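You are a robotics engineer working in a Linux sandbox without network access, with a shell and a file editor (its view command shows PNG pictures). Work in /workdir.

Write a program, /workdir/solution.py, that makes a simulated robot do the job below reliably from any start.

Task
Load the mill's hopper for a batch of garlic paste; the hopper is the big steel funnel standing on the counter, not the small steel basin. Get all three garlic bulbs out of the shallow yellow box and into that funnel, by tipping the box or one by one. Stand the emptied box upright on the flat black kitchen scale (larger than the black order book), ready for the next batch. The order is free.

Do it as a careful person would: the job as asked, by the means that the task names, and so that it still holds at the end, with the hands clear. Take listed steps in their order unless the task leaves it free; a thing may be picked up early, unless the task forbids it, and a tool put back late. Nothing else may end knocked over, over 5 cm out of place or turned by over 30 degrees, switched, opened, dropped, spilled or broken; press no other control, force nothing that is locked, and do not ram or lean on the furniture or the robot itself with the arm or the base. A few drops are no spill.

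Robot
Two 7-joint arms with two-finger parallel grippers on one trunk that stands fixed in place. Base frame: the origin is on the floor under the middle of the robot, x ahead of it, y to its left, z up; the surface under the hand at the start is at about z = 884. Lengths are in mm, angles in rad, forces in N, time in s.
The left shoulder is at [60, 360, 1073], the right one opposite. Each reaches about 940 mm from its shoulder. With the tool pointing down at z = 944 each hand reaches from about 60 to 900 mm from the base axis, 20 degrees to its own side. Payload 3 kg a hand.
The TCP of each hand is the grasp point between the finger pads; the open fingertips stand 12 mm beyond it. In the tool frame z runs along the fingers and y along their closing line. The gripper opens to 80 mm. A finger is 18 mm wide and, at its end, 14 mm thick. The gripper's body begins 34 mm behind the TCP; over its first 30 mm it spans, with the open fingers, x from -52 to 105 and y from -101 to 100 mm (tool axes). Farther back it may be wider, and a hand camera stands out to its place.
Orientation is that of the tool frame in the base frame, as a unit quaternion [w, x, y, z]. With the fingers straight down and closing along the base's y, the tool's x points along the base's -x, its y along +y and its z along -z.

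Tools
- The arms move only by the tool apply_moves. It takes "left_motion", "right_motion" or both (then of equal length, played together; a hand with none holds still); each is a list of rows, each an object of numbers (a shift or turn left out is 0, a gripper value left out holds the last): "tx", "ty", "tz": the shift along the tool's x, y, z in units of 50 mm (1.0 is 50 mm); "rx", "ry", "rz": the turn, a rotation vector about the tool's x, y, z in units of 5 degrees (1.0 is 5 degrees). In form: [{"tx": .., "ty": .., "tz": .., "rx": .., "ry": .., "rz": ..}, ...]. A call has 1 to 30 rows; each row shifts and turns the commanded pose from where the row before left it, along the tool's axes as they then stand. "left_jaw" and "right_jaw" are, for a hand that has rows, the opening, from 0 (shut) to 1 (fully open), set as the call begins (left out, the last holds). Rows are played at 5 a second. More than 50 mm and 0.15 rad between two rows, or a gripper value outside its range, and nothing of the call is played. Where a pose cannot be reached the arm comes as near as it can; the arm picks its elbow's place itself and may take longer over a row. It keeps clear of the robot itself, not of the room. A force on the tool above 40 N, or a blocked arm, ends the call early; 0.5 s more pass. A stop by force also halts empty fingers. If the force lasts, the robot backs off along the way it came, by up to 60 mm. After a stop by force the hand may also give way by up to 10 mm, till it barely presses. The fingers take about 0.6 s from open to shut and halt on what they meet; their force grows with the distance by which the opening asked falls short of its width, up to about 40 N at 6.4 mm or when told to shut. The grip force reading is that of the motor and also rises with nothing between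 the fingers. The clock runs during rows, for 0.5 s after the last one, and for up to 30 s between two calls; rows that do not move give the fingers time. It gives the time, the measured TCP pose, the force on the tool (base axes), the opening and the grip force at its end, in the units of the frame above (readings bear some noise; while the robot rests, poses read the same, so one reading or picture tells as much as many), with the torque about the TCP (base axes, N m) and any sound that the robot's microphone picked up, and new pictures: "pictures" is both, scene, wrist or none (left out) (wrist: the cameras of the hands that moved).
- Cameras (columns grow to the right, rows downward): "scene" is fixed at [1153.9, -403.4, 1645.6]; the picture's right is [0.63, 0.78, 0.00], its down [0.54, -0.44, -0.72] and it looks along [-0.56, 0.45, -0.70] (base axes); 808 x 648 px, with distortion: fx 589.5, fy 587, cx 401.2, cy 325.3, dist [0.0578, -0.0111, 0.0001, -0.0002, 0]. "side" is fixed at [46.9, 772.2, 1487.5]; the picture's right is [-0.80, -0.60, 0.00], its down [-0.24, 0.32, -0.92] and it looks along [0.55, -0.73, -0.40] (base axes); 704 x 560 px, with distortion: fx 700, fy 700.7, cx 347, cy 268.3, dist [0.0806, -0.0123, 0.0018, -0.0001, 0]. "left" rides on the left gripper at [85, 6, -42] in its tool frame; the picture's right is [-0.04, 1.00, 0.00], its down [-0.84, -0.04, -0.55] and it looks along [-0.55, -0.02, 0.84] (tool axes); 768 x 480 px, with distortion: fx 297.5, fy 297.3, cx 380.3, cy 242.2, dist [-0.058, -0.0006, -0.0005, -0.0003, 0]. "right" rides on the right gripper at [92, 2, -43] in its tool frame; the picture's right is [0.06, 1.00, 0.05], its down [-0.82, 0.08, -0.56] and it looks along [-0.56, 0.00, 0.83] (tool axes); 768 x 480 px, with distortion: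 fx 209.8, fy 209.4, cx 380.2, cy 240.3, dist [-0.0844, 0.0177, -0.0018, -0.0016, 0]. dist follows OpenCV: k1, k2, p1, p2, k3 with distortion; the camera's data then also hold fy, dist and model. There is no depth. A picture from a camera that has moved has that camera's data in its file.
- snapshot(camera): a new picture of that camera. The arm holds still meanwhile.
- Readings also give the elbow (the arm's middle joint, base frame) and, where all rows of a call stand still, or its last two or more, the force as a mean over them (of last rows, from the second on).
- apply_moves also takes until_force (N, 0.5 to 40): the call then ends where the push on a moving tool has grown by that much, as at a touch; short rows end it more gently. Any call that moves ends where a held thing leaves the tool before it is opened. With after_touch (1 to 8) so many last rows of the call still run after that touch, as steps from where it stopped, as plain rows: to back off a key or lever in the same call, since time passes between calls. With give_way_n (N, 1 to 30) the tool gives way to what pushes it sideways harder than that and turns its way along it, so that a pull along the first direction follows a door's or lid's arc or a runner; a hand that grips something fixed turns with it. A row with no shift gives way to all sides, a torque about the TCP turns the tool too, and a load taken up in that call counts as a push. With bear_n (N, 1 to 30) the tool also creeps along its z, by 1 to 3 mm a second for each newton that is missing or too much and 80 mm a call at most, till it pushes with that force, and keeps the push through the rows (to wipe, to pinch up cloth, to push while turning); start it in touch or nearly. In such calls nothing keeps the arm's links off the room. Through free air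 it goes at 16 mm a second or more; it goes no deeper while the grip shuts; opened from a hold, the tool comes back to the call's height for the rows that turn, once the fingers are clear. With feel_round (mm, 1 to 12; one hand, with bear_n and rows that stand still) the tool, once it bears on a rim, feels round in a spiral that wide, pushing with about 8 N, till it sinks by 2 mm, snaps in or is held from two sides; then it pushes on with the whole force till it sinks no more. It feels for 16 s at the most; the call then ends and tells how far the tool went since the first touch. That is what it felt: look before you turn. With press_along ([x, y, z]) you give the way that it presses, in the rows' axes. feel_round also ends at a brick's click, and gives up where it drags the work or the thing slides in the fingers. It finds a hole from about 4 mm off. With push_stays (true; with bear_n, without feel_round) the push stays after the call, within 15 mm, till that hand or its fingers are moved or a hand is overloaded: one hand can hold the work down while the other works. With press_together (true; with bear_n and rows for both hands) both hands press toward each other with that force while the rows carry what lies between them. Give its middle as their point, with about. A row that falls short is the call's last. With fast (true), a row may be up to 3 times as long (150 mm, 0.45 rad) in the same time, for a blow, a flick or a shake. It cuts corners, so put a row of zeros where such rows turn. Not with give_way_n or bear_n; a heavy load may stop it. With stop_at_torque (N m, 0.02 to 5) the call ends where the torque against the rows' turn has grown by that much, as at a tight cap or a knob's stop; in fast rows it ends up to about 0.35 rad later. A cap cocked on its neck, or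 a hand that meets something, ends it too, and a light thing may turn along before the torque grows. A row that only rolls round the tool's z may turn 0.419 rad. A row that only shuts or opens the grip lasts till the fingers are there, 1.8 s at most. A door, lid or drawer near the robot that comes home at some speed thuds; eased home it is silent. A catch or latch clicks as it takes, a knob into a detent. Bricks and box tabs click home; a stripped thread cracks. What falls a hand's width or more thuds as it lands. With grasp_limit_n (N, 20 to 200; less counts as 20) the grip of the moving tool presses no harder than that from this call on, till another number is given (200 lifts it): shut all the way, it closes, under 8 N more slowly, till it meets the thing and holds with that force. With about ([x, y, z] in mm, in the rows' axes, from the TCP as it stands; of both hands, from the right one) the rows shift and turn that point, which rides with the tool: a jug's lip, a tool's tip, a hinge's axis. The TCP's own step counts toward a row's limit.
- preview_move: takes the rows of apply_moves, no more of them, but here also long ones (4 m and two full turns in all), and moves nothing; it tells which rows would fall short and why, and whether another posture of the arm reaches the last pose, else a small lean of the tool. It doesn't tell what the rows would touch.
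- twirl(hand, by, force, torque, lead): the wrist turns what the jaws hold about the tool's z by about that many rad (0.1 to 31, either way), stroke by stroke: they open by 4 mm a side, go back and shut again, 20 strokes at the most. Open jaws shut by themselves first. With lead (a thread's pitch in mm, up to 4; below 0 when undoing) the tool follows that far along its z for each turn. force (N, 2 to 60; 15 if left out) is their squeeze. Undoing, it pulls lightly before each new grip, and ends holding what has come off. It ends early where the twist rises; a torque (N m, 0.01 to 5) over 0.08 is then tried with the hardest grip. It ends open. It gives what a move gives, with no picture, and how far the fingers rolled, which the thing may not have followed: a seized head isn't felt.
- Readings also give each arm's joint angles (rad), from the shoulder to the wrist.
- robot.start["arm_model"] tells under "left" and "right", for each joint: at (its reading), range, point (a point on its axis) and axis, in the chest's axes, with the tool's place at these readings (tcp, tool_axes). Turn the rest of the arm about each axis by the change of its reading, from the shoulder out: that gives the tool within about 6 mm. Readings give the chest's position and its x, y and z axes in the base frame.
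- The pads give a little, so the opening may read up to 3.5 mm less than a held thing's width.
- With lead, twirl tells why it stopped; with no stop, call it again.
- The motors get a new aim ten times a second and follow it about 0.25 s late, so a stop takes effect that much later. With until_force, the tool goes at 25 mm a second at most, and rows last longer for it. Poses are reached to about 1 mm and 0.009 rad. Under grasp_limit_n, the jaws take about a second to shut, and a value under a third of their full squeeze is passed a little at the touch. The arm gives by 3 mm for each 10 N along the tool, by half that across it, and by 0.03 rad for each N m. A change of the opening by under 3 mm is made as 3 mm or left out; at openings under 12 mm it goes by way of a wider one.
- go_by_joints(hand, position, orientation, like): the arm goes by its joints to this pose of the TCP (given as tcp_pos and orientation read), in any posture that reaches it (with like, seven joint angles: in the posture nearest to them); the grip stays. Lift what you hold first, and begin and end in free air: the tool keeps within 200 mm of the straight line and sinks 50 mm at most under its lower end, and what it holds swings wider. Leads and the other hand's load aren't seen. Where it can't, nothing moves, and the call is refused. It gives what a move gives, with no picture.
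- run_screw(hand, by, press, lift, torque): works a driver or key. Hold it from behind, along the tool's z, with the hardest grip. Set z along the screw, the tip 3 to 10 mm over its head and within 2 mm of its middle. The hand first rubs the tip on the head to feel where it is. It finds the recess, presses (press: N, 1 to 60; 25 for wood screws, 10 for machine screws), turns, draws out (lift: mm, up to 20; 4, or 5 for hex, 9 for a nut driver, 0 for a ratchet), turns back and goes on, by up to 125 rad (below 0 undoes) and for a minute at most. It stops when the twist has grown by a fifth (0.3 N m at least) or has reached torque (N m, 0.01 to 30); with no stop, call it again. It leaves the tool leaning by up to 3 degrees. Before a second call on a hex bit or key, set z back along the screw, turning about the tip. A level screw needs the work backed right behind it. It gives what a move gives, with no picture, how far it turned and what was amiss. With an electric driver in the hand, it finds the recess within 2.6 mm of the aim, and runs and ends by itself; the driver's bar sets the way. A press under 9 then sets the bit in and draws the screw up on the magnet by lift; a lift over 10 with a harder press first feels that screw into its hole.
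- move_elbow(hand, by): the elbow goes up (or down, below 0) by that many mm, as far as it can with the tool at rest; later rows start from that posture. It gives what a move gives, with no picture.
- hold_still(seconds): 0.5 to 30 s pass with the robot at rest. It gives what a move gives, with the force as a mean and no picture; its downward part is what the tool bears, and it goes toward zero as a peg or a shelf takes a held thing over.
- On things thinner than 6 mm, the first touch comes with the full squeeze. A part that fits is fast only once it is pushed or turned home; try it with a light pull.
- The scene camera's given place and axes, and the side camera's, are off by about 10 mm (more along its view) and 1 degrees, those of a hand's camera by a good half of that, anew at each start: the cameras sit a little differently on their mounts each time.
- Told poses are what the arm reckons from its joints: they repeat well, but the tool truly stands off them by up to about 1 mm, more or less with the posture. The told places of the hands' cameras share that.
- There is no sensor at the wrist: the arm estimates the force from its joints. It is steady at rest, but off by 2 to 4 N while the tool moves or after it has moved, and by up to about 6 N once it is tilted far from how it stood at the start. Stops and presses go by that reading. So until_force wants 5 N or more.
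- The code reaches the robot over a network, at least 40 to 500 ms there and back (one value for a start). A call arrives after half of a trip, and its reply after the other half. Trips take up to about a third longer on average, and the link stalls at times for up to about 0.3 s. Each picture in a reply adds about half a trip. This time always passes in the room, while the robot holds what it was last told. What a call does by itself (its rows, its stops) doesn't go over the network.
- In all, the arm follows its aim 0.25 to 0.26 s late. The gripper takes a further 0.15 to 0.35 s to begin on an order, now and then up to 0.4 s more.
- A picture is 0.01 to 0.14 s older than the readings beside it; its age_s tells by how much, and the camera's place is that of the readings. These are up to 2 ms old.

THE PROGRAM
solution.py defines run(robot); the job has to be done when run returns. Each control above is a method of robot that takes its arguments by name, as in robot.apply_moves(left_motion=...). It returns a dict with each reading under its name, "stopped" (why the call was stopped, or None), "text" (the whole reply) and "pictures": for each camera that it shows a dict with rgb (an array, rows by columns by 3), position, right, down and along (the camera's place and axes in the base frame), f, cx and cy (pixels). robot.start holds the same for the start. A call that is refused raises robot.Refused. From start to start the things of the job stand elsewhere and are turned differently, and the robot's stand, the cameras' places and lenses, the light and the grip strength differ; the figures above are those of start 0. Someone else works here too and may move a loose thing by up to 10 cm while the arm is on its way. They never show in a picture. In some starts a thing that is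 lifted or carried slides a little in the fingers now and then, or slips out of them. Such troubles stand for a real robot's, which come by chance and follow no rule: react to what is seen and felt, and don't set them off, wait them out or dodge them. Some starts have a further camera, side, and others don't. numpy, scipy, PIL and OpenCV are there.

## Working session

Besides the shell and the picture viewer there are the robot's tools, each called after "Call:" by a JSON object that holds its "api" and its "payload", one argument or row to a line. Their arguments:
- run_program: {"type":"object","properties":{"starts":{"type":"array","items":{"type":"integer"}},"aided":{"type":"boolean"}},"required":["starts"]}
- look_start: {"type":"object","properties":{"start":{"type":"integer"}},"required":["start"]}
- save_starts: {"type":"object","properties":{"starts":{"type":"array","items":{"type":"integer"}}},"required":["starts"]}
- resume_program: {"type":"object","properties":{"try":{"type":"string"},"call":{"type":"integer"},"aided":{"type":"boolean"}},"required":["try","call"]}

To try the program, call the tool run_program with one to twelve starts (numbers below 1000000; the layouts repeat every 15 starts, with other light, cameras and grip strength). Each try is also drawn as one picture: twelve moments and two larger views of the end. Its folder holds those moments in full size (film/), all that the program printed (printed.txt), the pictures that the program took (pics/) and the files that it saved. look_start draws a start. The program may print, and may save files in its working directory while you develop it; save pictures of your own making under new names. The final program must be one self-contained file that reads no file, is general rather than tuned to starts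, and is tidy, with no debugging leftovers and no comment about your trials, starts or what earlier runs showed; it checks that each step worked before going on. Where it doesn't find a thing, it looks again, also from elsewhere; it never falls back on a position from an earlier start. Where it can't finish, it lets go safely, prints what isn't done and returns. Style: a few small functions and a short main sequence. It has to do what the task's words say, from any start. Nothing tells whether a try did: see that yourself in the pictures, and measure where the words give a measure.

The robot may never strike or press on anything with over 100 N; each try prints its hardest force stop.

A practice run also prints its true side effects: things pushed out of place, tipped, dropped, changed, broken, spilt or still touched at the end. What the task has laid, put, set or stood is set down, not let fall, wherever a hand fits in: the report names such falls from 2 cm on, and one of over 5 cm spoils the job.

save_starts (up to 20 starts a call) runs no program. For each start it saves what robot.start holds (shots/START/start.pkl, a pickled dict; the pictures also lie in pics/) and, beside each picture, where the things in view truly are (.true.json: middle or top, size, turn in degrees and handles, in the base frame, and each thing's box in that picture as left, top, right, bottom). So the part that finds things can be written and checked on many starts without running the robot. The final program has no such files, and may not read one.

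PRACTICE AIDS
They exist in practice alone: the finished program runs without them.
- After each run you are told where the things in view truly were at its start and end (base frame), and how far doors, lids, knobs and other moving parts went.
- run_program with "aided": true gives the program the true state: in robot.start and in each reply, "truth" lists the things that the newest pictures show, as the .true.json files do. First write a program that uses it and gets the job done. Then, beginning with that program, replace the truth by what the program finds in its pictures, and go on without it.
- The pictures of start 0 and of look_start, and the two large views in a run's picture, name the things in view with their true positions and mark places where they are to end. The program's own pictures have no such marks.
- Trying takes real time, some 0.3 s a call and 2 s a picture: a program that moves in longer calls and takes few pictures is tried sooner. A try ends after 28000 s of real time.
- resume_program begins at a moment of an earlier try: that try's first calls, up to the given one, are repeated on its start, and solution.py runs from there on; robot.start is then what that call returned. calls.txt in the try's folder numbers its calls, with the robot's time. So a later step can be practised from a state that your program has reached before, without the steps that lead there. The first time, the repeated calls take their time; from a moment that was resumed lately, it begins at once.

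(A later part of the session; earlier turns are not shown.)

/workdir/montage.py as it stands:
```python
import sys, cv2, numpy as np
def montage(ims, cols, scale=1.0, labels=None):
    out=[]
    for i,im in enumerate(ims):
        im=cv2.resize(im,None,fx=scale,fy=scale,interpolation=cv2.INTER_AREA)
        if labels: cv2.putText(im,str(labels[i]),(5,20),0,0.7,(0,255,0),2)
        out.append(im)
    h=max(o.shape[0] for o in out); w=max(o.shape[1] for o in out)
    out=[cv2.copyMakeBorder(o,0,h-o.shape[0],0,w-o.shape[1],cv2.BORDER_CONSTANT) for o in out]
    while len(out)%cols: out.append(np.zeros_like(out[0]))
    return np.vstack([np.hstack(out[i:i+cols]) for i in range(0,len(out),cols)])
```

View /workdir/v/chk017.png

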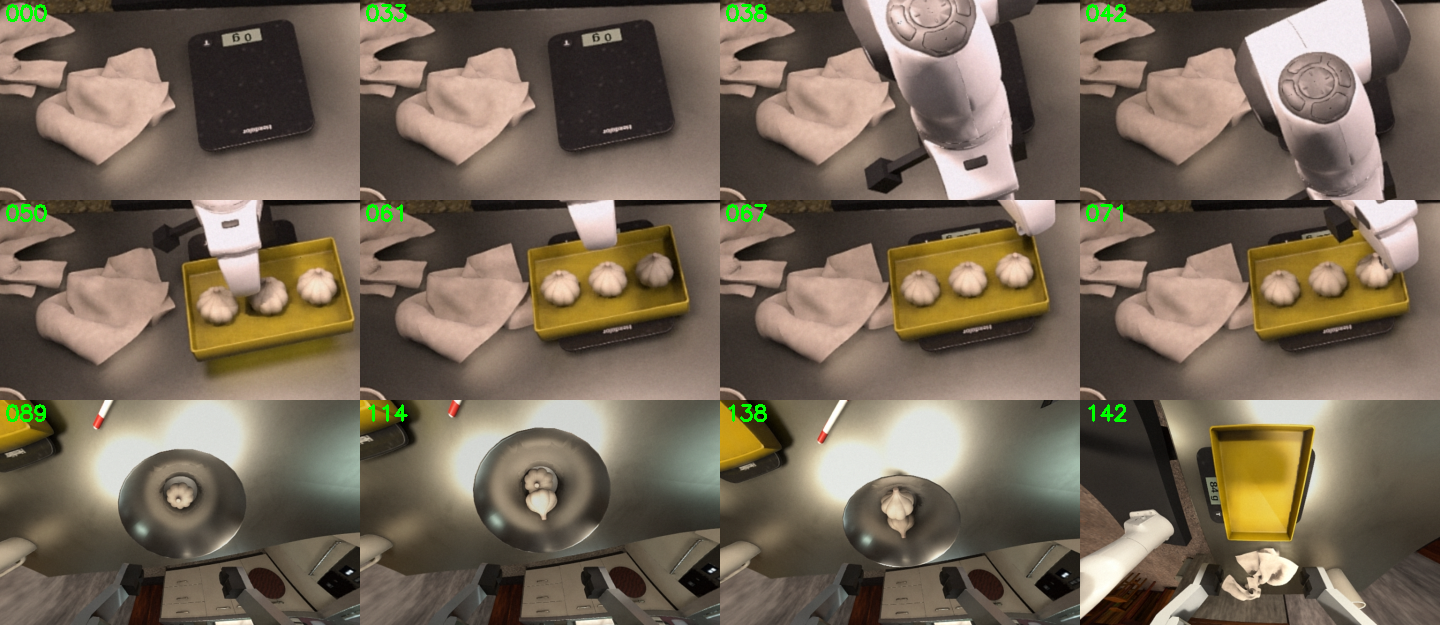

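Call:
{"api": "run_program", "payload": {
  "starts": [26,27,28,29,30,31,32,33,34]
}}

```text
start 26: the program ran to its end; ended at 306 s after 166 calls; force stops 0; side effects: none; picture: runs/018_start26/film.png
truly, at the start (base frame, mm): garlic bulb middle [478.0, 148.0, 917.0], turned 84.0 degrees; mill hopper middle [515.0, -150.0, 943.0], turned 91.0 degrees; garlic bulb middle [465.0, 8.0, 917.0], turned 84.0 degrees; garlic bulb middle [472.0, 78.0, 917.0], turned 84.0 degrees; yellow food box middle [472.0, 78.0, 903.0], turned 174.0 degrees; kitchen scale middle [770.0, 134.0, 896.0], turned -11.0 degrees; mug middle [427.0, 477.0, 944.0], turned 112.0 degrees; ballpoint pen middle [684.0, -100.0, 892.0], turned 124.0 degrees; dish cloth middle [734.0, 406.0, 906.0], its own corners [[840.0, 368.0, 888.0], [766.0, 407.0, 888.0], [695.0, 394.0, 888.0], [728.0, 315.0, 888.0]], 27% lying open
truly, at the end (base frame, mm): mill hopper middle [515.0, -150.0, 943.0], turned 91.0 degrees; garlic bulb middle [525.0, -177.0, 943.0], turned 133.0 degrees; garlic bulb middle [501.0, -123.0, 963.0], turned 86.0 degrees; yellow food box middle [773.0, 146.0, 921.0], turned -101.0 degrees; kitchen scale middle [770.0, 134.0, 896.0], turned -11.0 degrees; mug middle [427.0, 477.0, 944.0], turned 112.0 degrees; steel basin middle [599.0, -676.0, 918.0], turned 94.0 degrees
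truly, parts that move: kitchen scale tare button slides from 0 (shut) to 2 (open) mm: -0 at the start, -0 to -0 on the way, -0 at the end; order book cover turns from 0 (shut) to 170 (open) degrees: -0 at the start, -0 to -0 on the way, -0 at the end; top counter drawer slides from 0 (shut) to 460 (open) mm: 0 at the start, 0 to 0 on the way, 0 at the end
Trouble: stopped in row 4 (left hand): the held thing left the tool; the commanded pose is now the measured one
Done.

start 27: the program ran to its end; ended at 213 s after 126 calls; force stops 0; side effects: none; picture: runs/018_start27/film.png
truly, at the start (base frame, mm): garlic bulb middle [739.0, -68.0, 906.0], turned -97.0 degrees; mill hopper middle [669.0, 290.0, 932.0], turned -90.0 degrees; garlic bulb middle [756.0, 71.0, 906.0], turned -97.0 degrees; garlic bulb middle [747.0, 1.0, 906.0], turned -97.0 degrees; yellow food box middle [747.0, 1.0, 892.0], turned -7.0 degrees; kitchen scale middle [473.0, -50.0, 885.0], turned 50.0 degrees; mug middle [737.0, -289.0, 932.0], turned -51.0 degrees; ballpoint pen middle [497.0, 235.0, 881.0], turned 25.0 degrees; dish cloth middle [481.0, -315.0, 894.0], its own corners [[374.0, -280.0, 877.0], [449.0, -317.0, 877.0], [520.0, -302.0, 877.0], [484.0, -224.0, 877.0]], 27% lying open; ballpoint pen middle [436.0, 438.0, 881.0], turned 7.0 degrees; kitchen scale tare button middle [574.0, -63.0, 895.0], slid to -0.0 (shut 0.0, open 2.0); ballpoint pen middle [442.0, 483.0, 881.0], turned 12.0 degrees
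truly, at the end (base frame, mm): garlic bulb middle [639.0, 305.0, 943.0], turned -150.0 degrees; mill hopper middle [670.0, 290.0, 932.0], turned -91.0 degrees; garlic bulb middle [661.0, 291.0, 906.0], turned 171.0 degrees; garlic bulb middle [699.0, 284.0, 930.0], turned -121.0 degrees; yellow food box middle [463.0, -44.0, 910.0], turned -39.0 degrees; kitchen scale middle [473.0, -50.0, 885.0], turned 50.0 degrees; tissue box middle [296.0, 539.0, 920.0], turned -81.0 degrees; dish cloth middle [412.0, -500.0, 893.0], its own corners [[412.0, -398.0, 887.0], [444.0, -513.0, 877.0], [383.0, -615.0, 877.0], [343.0, -406.0, 877.0]], 34% lying open; ballpoint pen middle [436.0, 438.0, 881.0], turned 7.0 degrees; ballpoint pen middle [442.0, 483.0, 881.0], turned 12.0 degrees; tissue box middle [293.0, 677.0, 920.0], turned -82.0 degrees; order book cover middle [465.0, 552.0, 885.0], turned to -0.0 degrees (shut 0.0, open 170.0); order book middle [465.0, 552.0, 880.0], turned -80.0 degrees; dish cloth middle [481.0, -315.0, 894.0], its own corners [[374.0, -280.0, 877.0], [449.0, -317.0, 877.0], [520.0, -302.0, 877.0], [484.0, -224.0, 877.0]], 27% lying open; ballpoint pen middle [497.0, 235.0, 881.0], turned 25.0 degrees; payment notice middle [205.0, 809.0, 925.0], turned -83.0 degrees
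truly, parts that move: kitchen scale tare button slides from 0 (shut) to 2 (open) mm: -0 at the start, -0 to -0 on the way, -0 at the end; order book cover turns from 0 (shut) to 170 (open) degrees: -0 at the start, -0 to -0 on the way, -0 at the end; top counter drawer slides from 0 (shut) to 460 (open) mm: 0 at the start, 0 to 0 on the way, 0 at the end
Done.

start 28: the program ran to its end; ended at 229 s after 125 calls; force stops 0; side effects: none; picture: runs/018_start28/film.png
truly, at the start (base frame, mm): garlic bulb middle [812.0, -199.0, 917.0], turned -73.0 degrees; mill hopper middle [734.0, 129.0, 943.0], turned -108.0 degrees; garlic bulb middle [772.0, -65.0, 917.0], turned -73.0 degrees; garlic bulb middle [792.0, -132.0, 917.0], turned -73.0 degrees; yellow food box middle [792.0, -132.0, 903.0], turned 17.0 degrees; kitchen scale middle [408.0, -138.0, 896.0], turned -6.0 degrees; kitchen scale tare button middle [454.0, -230.0, 907.0], slid to -0.0 (shut 0.0, open 2.0); dish cloth middle [501.0, -437.0, 906.0], its own corners [[397.0, -394.0, 888.0], [469.0, -437.0, 888.0], [540.0, -428.0, 888.0], [511.0, -347.0, 888.0]], 27% lying open; ballpoint pen middle [516.0, 316.0, 892.0], turned 3.0 degrees; ballpoint pen middle [571.0, 69.0, 892.0], turned -20.0 degrees; ballpoint pen middle [526.0, 361.0, 892.0], turned 8.0 degrees; mug middle [718.0, -509.0, 944.0], turned -78.0 degrees; tissue box middle [384.0, 429.0, 931.0], turned -85.0 degrees
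truly, at the end (base frame, mm): garlic bulb middle [729.0, 136.0, 917.0], turned -102.0 degrees; mill hopper middle [734.0, 129.0, 943.0], turned -109.0 degrees; garlic bulb middle [752.0, 110.0, 944.0], turned 132.0 degrees; garlic bulb middle [700.0, 127.0, 955.0], turned -78.0 degrees; yellow food box middle [411.0, -127.0, 921.0], turned 84.0 degrees; kitchen scale middle [408.0, -138.0, 896.0], turned -6.0 degrees; tissue box middle [384.0, 429.0, 931.0], turned -85.0 degrees; tissue box middle [393.0, 566.0, 931.0], turned -86.0 degrees; dish cloth middle [417.0, -616.0, 905.0], its own corners [[425.0, -515.0, 898.0], [448.0, -632.0, 888.0], [378.0, -728.0, 888.0], [355.0, -517.0, 888.0]], 34% lying open; dish cloth middle [501.0, -437.0, 906.0], its own corners [[397.0, -394.0, 888.0], [469.0, -437.0, 888.0], [540.0, -428.0, 888.0], [511.0, -347.0, 888.0]], 27% lying open; payment notice middle [316.0, 705.0, 936.0], turned -87.0 degrees; ballpoint pen middle [526.0, 361.0, 892.0], turned 8.0 degrees; order book cover middle [554.0, 428.0, 896.0], turned to -0.0 degrees (shut 0.0, open 170.0); order book middle [554.0, 428.0, 891.0], turned -84.0 degrees; ballpoint pen middle [516.0, 316.0, 892.0], turned 3.0 degrees; kitchen scale tare button middle [454.0, -230.0, 907.0], slid to -0.0 (shut 0.0, open 2.0)
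truly, parts that move: kitchen scale tare button slides from 0 (shut) to 2 (open) mm: -0 at the start, -0 to -0 on the way, -0 at the end; order book cover turns from 0 (shut) to 170 (open) degrees: -0 at the start, -0 to -0 on the way, -0 at the end; top counter drawer slides from 0 (shut) to 460 (open) mm: 0 at the start, 0 to 0 on the way, 0 at the end
Done.

start 29: the program ran to its end; ended at 341 s after 159 calls; force stops 0; side effects: none; picture: runs/018_start29/film.png
truly, at the start (base frame, mm): garlic bulb middle [758.0, -246.0, 918.0], turned -103.0 degrees; mill hopper middle [749.0, 101.0, 944.0], turned -88.0 degrees; garlic bulb middle [791.0, -110.0, 918.0], turned -103.0 degrees; garlic bulb middle [775.0, -178.0, 918.0], turned -103.0 degrees; yellow food box middle [775.0, -178.0, 904.0], turned -13.0 degrees; kitchen scale middle [401.0, -178.0, 897.0], turned 33.0 degrees; ballpoint pen middle [575.0, 138.0, 893.0], turned -78.0 degrees; ballpoint pen middle [526.0, 295.0, 893.0], turned 0.0 degrees; ballpoint pen middle [538.0, 339.0, 893.0], turned 5.0 degrees; dish cloth middle [470.0, -457.0, 906.0], its own corners [[369.0, -408.0, 889.0], [439.0, -455.0, 889.0], [510.0, -450.0, 889.0], [486.0, -367.0, 889.0]], 27% lying open; order book cover middle [570.0, 405.0, 897.0], turned to -0.0 degrees (shut 0.0, open 170.0); order book middle [570.0, 405.0, 892.0], turned -87.0 degrees; kitchen scale tare button middle [495.0, -219.0, 907.0], slid to -0.0 (shut 0.0, open 2.0); tissue box middle [401.0, 414.0, 932.0], turned -88.0 degrees; mug middle [797.0, -499.0, 944.0], turned -128.0 degrees
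truly, at the end (base frame, mm): mill hopper middle [749.0, 101.0, 944.0], turned -88.0 degrees; garlic bulb middle [777.0, 104.0, 943.0], turned -123.0 degrees; garlic bulb middle [718.0, 90.0, 954.0], turned -87.0 degrees; yellow food box middle [393.0, -168.0, 922.0], turned -57.0 degrees; kitchen scale middle [401.0, -178.0, 897.0], turned 33.0 degrees; tissue box middle [401.0, 414.0, 932.0], turned -88.0 degrees; tissue box middle [416.0, 551.0, 932.0], turned -89.0 degrees; dish cloth middle [470.0, -457.0, 906.0], its own corners [[369.0, -408.0, 889.0], [439.0, -455.0, 889.0], [510.0, -450.0, 889.0], [486.0, -367.0, 889.0]], 27% lying open; dish cloth middle [377.0, -631.0, 905.0], its own corners [[391.0, -531.0, 899.0], [407.0, -648.0, 889.0], [332.0, -741.0, 889.0], [321.0, -528.0, 889.0]], 34% lying open; payment notice middle [347.0, 694.0, 937.0], turned -90.0 degrees; ballpoint pen middle [538.0, 339.0, 893.0], turned 5.0 degrees; order book cover middle [570.0, 405.0, 897.0], turned to -0.0 degrees (shut 0.0, open 170.0); order book middle [570.0, 405.0, 892.0], turned -87.0 degrees; ballpoint pen middle [526.0, 295.0, 893.0], turned 0.0 degrees; kitchen scale tare button middle [495.0, -219.0, 907.0], slid to -0.0 (shut 0.0, open 2.0)
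truly, parts that move: order book cover turns from 0 (shut) to 170 (open) degrees: -0 at the start, -0 to -0 on the way, -0 at the end; kitchen scale tare button slides from 0 (shut) to 2 (open) mm: -0 at the start, -0 to -0 on the way, -0 at the end
Trouble: the box is not seen in its place
Done.

start 30: the program ran to its end; ended at 207 s after 128 calls; force stops 0; side effects: none; picture: runs/018_start30/film.png
truly, at the start (base frame, mm): garlic bulb middle [811.0, -181.0, 914.0], turned -93.0 degrees; mill hopper middle [775.0, 333.0, 940.0], turned -166.0 degrees; garlic bulb middle [819.0, -41.0, 914.0], turned -93.0 degrees; garlic bulb middle [815.0, -111.0, 914.0], turned -93.0 degrees; yellow food box middle [815.0, -111.0, 900.0], turned -3.0 degrees; kitchen scale middle [499.0, -88.0, 893.0], turned 101.0 degrees; ballpoint pen middle [662.0, 155.0, 889.0], turned 30.0 degrees; ballpoint pen middle [542.0, 336.0, 889.0], turned 4.0 degrees; ballpoint pen middle [551.0, 381.0, 889.0], turned 9.0 degrees; kitchen scale tare button middle [574.0, -18.0, 903.0], slid to -0.0 (shut 0.0, open 2.0); order book cover middle [578.0, 449.0, 893.0], turned to -0.0 degrees (shut 0.0, open 170.0); order book middle [578.0, 449.0, 888.0], turned -83.0 degrees; tissue box middle [408.0, 445.0, 928.0], turned -84.0 degrees
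truly, at the end (base frame, mm): garlic bulb middle [768.0, 333.0, 914.0], turned -31.0 degrees; mill hopper middle [775.0, 333.0, 940.0], turned -166.0 degrees; garlic bulb middle [741.0, 322.0, 955.0], turned -43.0 degrees; garlic bulb middle [801.0, 338.0, 941.0], turned -64.0 degrees; yellow food box middle [487.0, -90.0, 918.0], turned 10.0 degrees; kitchen scale middle [499.0, -88.0, 893.0], turned 101.0 degrees; tissue box middle [408.0, 445.0, 928.0], turned -84.0 degrees; tissue box middle [412.0, 582.0, 928.0], turned -85.0 degrees; dish cloth middle [468.0, -599.0, 902.0], its own corners [[474.0, -498.0, 895.0], [499.0, -614.0, 885.0], [433.0, -712.0, 885.0], [404.0, -501.0, 885.0]], 34% lying open; payment notice middle [332.0, 719.0, 933.0], turned -86.0 degrees; dish cloth middle [547.0, -418.0, 903.0], its own corners [[442.0, -378.0, 885.0], [516.0, -419.0, 885.0], [586.0, -408.0, 885.0], [555.0, -328.0, 885.0]], 27% lying open; ballpoint pen middle [551.0, 381.0, 889.0], turned 9.0 degrees; order book cover middle [578.0, 449.0, 893.0], turned to -0.0 degrees (shut 0.0, open 170.0); ballpoint pen middle [542.0, 336.0, 889.0], turned 4.0 degrees; order book middle [578.0, 449.0, 888.0], turned -83.0 degrees
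truly, parts that move: kitchen scale tare button slides from 0 (shut) to 2 (open) mm: -0 at the start, -0 to -0 on the way, -0 at the end; order book cover turns from 0 (shut) to 170 (open) degrees: -0 at the start, -0 to -0 on the way, -0 at the end
Done.

start 31: the program ran to its end; ended at 217 s after 127 calls; force stops 0; side effects: none; picture: runs/018_start31/film.png
truly, at the start (base frame, mm): garlic bulb middle [774.0, -183.0, 914.0], turned -76.0 degrees; mill hopper middle [734.0, 168.0, 940.0], turned -101.0 degrees; garlic bulb middle [739.0, -47.0, 914.0], turned -76.0 degrees; garlic bulb middle [756.0, -115.0, 914.0], turned -76.0 degrees; yellow food box middle [756.0, -115.0, 899.0], turned 14.0 degrees; kitchen scale middle [502.0, -69.0, 893.0], turned -30.0 degrees; kitchen scale tare button middle [507.0, -171.0, 903.0], slid to -0.0 (shut 0.0, open 2.0); ballpoint pen middle [533.0, 148.0, 889.0], turned -14.0 degrees; dish cloth middle [465.0, -401.0, 902.0], its own corners [[364.0, -351.0, 885.0], [434.0, -398.0, 885.0], [505.0, -393.0, 885.0], [481.0, -311.0, 885.0]], 27% lying open
truly, at the end (base frame, mm): garlic bulb middle [727.0, 170.0, 914.0], turned -16.0 degrees; mill hopper middle [734.0, 168.0, 940.0], turned -101.0 degrees; garlic bulb middle [708.0, 185.0, 958.0], turned -20.0 degrees; garlic bulb middle [761.0, 162.0, 939.0], turned -31.0 degrees; yellow food box middle [508.0, -58.0, 917.0], turned 61.0 degrees; kitchen scale middle [502.0, -69.0, 893.0], turned -30.0 degrees; tissue box middle [397.0, 471.0, 928.0], turned -88.0 degrees; dish cloth middle [371.0, -575.0, 901.0], its own corners [[386.0, -474.0, 894.0], [402.0, -592.0, 885.0], [327.0, -684.0, 885.0], [316.0, -472.0, 885.0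]], 34% lying open; tissue box middle [412.0, 607.0, 928.0], turned -89.0 degrees; dish cloth middle [465.0, -401.0, 902.0], its own corners [[364.0, -351.0, 885.0], [434.0, -398.0, 885.0], [505.0, -393.0, 885.0], [481.0, -311.0, 885.0]], 27% lying open; ballpoint pen middle [534.0, 396.0, 889.0], turned 5.0 degrees; ballpoint pen middle [522.0, 351.0, 889.0], turned 0.0 degrees; order book cover middle [567.0, 461.0, 893.0], turned to -0.0 degrees (shut 0.0, open 170.0); order book middle [567.0, 461.0, 888.0], turned -87.0 degrees; kitchen scale tare button middle [507.0, -171.0, 903.0], slid to -0.0 (shut 0.0, open 2.0); mug middle [680.0, -433.0, 940.0], turned -145.0 degrees
truly, parts that move: kitchen scale tare button slides from 0 (shut) to 2 (open) mm: -0 at the start, -0 to -0 on the way, -0 at the end; order book cover turns from 0 (shut) to 170 (open) degrees: -0 at the start, -0 to -0 on the way, -0 at the end; top counter drawer slides from 0 (shut) to 460 (open) mm: 0 at the start, 0 to 0 on the way, 0 at the end
Done.

start 32: the program ran to its end; ended at 230 s after 128 calls; force stops 0; side effects: none; picture: runs/018_start32/film.png
truly, at the start (base frame, mm): garlic bulb middle [793.0, -59.0, 912.0], turned -78.0 degrees; mill hopper middle [679.0, 366.0, 938.0], turned 172.0 degrees; garlic bulb middle [765.0, 79.0, 912.0], turned -78.0 degrees; garlic bulb middle [779.0, 10.0, 912.0], turned -78.0 degrees; yellow food box middle [779.0, 10.0, 898.0], turned 12.0 degrees; kitchen scale middle [409.0, -77.0, 891.0], turned 55.0 degrees; kitchen scale tare button middle [511.0, -80.0, 901.0], slid to -0.0 (shut 0.0, open 2.0); dish cloth middle [507.0, -319.0, 900.0], its own corners [[400.0, -283.0, 883.0], [475.0, -321.0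, 883.0], [545.0, -307.0, 883.0], [510.0, -228.0, 883.0]], 27% lying open; mug middle [705.0, -351.0, 938.0], turned -110.0 degrees; ballpoint pen middle [510.0, 217.0, 887.0], turned 28.0 degrees; ballpoint pen middle [467.0, 434.0, 887.0], turned 7.0 degrees
truly, at the end (base frame, mm): garlic bulb middle [669.0, 366.0, 912.0], turned -151.0 degrees; mill hopper middle [679.0, 366.0, 938.0], turned 172.0 degrees; garlic bulb middle [648.0, 370.0, 961.0], turned -149.0 degrees; garlic bulb middle [706.0, 363.0, 937.0], turned -126.0 degrees; yellow food box middle [401.0, -72.0, 916.0], turned -34.0 degrees; kitchen scale middle [409.0, -77.0, 891.0], turned 55.0 degrees; tissue box middle [327.0, 537.0, 926.0], turned -81.0 degrees; dish cloth middle [436.0, -503.0, 899.0], its own corners [[437.0, -402.0, 893.0], [468.0, -517.0, 883.0], [406.0, -618.0, 883.0], [367.0, -409.0, 883.0]], 34% lying open; ballpoint pen middle [467.0, 434.0, 887.0], turned 7.0 degrees; ballpoint pen middle [473.0, 480.0, 887.0], turned 12.0 degrees; order book cover middle [497.0, 548.0, 891.0], turned to -0.0 degrees (shut 0.0, open 170.0); order book middle [497.0, 548.0, 886.0], turned -80.0 degrees; dish cloth middle [507.0, -319.0, 900.0], its own corners [[400.0, -283.0, 883.0], [475.0, -321.0, 883.0], [545.0, -307.0, 883.0], [510.0, -228.0, 883.0]], 27% lying open; payment notice middle [239.0, 807.0, 931.0], turned -83.0 degrees; ballpoint pen middle [510.0, 217.0, 887.0], turned 28.0 degrees
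truly, parts that move: kitchen scale tare button slides from 0 (shut) to 2 (open) mm: -0 at the start, -0 to -0 on the way, -0 at the end; order book cover turns from 0 (shut) to 170 (open) degrees: -0 at the start, -0 to -0 on the way, -0 at the end; top counter drawer slides from 0 (shut) to 460 (open) mm: 0 at the start, 0 to 0 on the way, 0 at the end
Done.

start 33: the program ran to its end; ended at 254 s after 122 calls; force stops 0; side effects: none; picture: runs/018_start33/film.png
truly, at the start (base frame, mm): garlic bulb middle [528.0, 137.0, 906.0], turned 91.0 degrees; mill hopper middle [546.0, -182.0, 932.0], turned 92.0 degrees; garlic bulb middle [530.0, -3.0, 906.0], turned 91.0 degrees; garlic bulb middle [529.0, 67.0, 906.0], turned 91.0 degrees; yellow food box middle [529.0, 67.0, 892.0], turned -179.0 degrees; kitchen scale middle [813.0, 91.0, 885.0], turned -129.0 degrees; mug middle [616.0, 378.0, 932.0], turned 41.0 degrees; ballpoint pen middle [752.0, -150.0, 881.0], turned 86.0 degrees; kitchen scale tare button middle [712.0, 102.0, 895.0], slid to -0.0 (shut 0.0, open 2.0); ballpoint pen middle [742.0, -405.0, 881.0], turned 176.0 degrees; dish cloth middle [842.0, 342.0, 895.0], its own corners [[940.0, 287.0, 877.0], [873.0, 338.0, 877.0], [802.0, 337.0, 877.0], [821.0, 254.0, 877.0]], 27% lying open; ballpoint pen middle [728.0, -449.0, 881.0], turned -179.0 degrees; order book cover middle [692.0, -512.0, 885.0], turned to -0.0 degrees (shut 0.0, open 170.0); order book middle [692.0, -512.0, 880.0], turned 89.0 degrees
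truly, at the end (base frame, mm): garlic bulb middle [544.0, -173.0, 906.0], turned 105.0 degrees; mill hopper middle [546.0, -182.0, 932.0], turned 92.0 degrees; garlic bulb middle [529.0, -156.0, 951.0], turned 111.0 degrees; garlic bulb middle [550.0, -211.0, 931.0], turned 129.0 degrees; yellow food box middle [824.0, 84.0, 910.0], turned 141.0 degrees; kitchen scale middle [813.0, 91.0, 885.0], turned -129.0 degrees; mug middle [616.0, 378.0, 932.0], turned 41.0 degrees; steel basin middle [527.0, -702.0, 907.0], turned 84.0 degrees
truly, parts that move: kitchen scale tare button slides from 0 (shut) to 2 (open) mm: -0 at the start, -0 to -0 on the way, -0 at the end; order book cover turns from 0 (shut) to 170 (open) degrees: -0 at the start, -0 to -0 on the way, -0 at the end; top counter drawer slides from 0 (shut) to 460 (open) mm: 0 at the start, 0 to 0 on the way, 0 at the end
Done.

start 34: the program ran to its end; ended at 227 s after 128 calls; force stops 0; side effects: none; picture: runs/018_start34/film.png
truly, at the start (base frame, mm): garlic bulb middle [774.0, -158.0, 909.0], turned -82.0 degrees; mill hopper middle [745.0, 324.0, 935.0], turned -91.0 degrees; garlic bulb middle [754.0, -20.0, 909.0], turned -82.0 degrees; garlic bulb middle [764.0, -89.0, 909.0], turned -82.0 degrees; yellow food box middle [764.0, -89.0, 895.0], turned 8.0 degrees; kitchen scale middle [463.0, -67.0, 889.0], turned -3.0 degrees; kitchen scale tare button middle [513.0, -156.0, 899.0], slid to -0.0 (shut 0.0, open 2.0); dish cloth middle [471.0, -382.0, 898.0], its own corners [[369.0, -335.0, 880.0], [440.0, -380.0, 880.0], [511.0, -374.0, 880.0], [485.0, -292.0, 880.0]], 27% lying open; ballpoint pen middle [572.0, 131.0, 885.0], turned -84.0 degrees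; mug middle [732.0, -385.0, 936.0], turned -47.0 degrees; ballpoint pen middle [515.0, 371.0, 885.0], turned 1.0 degrees; ballpoint pen middle [526.0, 415.0, 885.0], turned 6.0 degrees
truly, at the end (base frame, mm): garlic bulb middle [712.0, 337.0, 949.0], turned 14.0 degrees; mill hopper middle [745.0, 324.0, 935.0], turned -91.0 degrees; garlic bulb middle [737.0, 326.0, 910.0], turned 1.0 degrees; garlic bulb middle [771.0, 329.0, 934.0], turned -9.0 degrees; yellow food box middle [464.0, -56.0, 913.0], turned 87.0 degrees; kitchen scale middle [463.0, -67.0, 889.0], turned -3.0 degrees; tissue box middle [388.0, 488.0, 924.0], turned -87.0 degrees; dish cloth middle [380.0, -558.0, 897.0], its own corners [[393.0, -457.0, 890.0], [411.0, -574.0, 880.0], [338.0, -668.0, 880.0], [323.0, -456.0, 880.0]], 34% lying open; tissue box middle [401.0, 625.0, 924.0], turned -88.0 degrees; dish cloth middle [471.0, -382.0, 898.0], its own corners [[369.0, -335.0, 880.0], [440.0, -380.0, 880.0], [511.0, -374.0, 880.0], [485.0, -292.0, 880.0]], 27% lying open; ballpoint pen middle [526.0, 415.0, 885.0], turned 6.0 degrees; ballpoint pen middle [515.0, 371.0, 885.0], turned 1.0 degrees; order book cover middle [558.0, 481.0, 888.0], turned to -0.0 degrees (shut 0.0, open 170.0); order book middle [558.0, 481.0, 884.0], turned -86.0 degrees; payment notice middle [330.0, 767.0, 928.0], turned -89.0 degrees; kitchen scale tare button middle [513.0, -156.0, 899.0], slid to -0.0 (shut 0.0, open 2.0)
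truly, parts that move: kitchen scale tare button slides from 0 (shut) to 2 (open) mm: -0 at the start, -0 to -0 on the way, -0 at the end; order book cover turns from 0 (shut) to 170 (open) degrees: -0 at the start, -0 to -0 on the way, -0 at the end
Done.
```

```bash
cd /workdir; cat > dev/scenes.py <<'E'
import cv2,glob,os,sys
sys.path.insert(0,'/workdir')
from montage import montage
run=sys.argv[1]; cam=sys.argv[2] if len(sys.argv)>2 else 'scene'
ps=sorted(glob.glob(f'/workdir/runs/{run}/pics/*_{cam}.png'))
if len(sys.argv)>3: ps=ps[int(sys.argv[3]):int(sys.argv[4])]
ims=[cv2.imread(p) for p in ps]
cv2.imwrite(f'/workdir/v/sc_{run}.png',montage(ims,5,290/ims[0].shape[1],[os.path.basename(p)[:3] for p in ps]))
E
python dev/scenes.py 018_start26; python dev/scenes.py 018_start29; grep -n "left the tool" runs/018_start26/calls.txt | cut -c1-300; sed -n 36,50p runs/018_start26/calls.txt | cut -c1-200
```

```text
36 85.0 s snapshot
37 86.6 s apply_moves
38 89.3 s apply_moves
39 91.9 s apply_moves
40 97.4 s apply_moves
41 97.5 s snapshot
42 97.8 s snapshot
43 98.0 s snapshot
44 100.5 s apply_moves
45 103.0 s apply_moves
46 104.8 s apply_moves
47 105.9 s apply_moves
48 107.7 s apply_moves
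49 107.8 s snapshot
50 108.1 s snapshot
```

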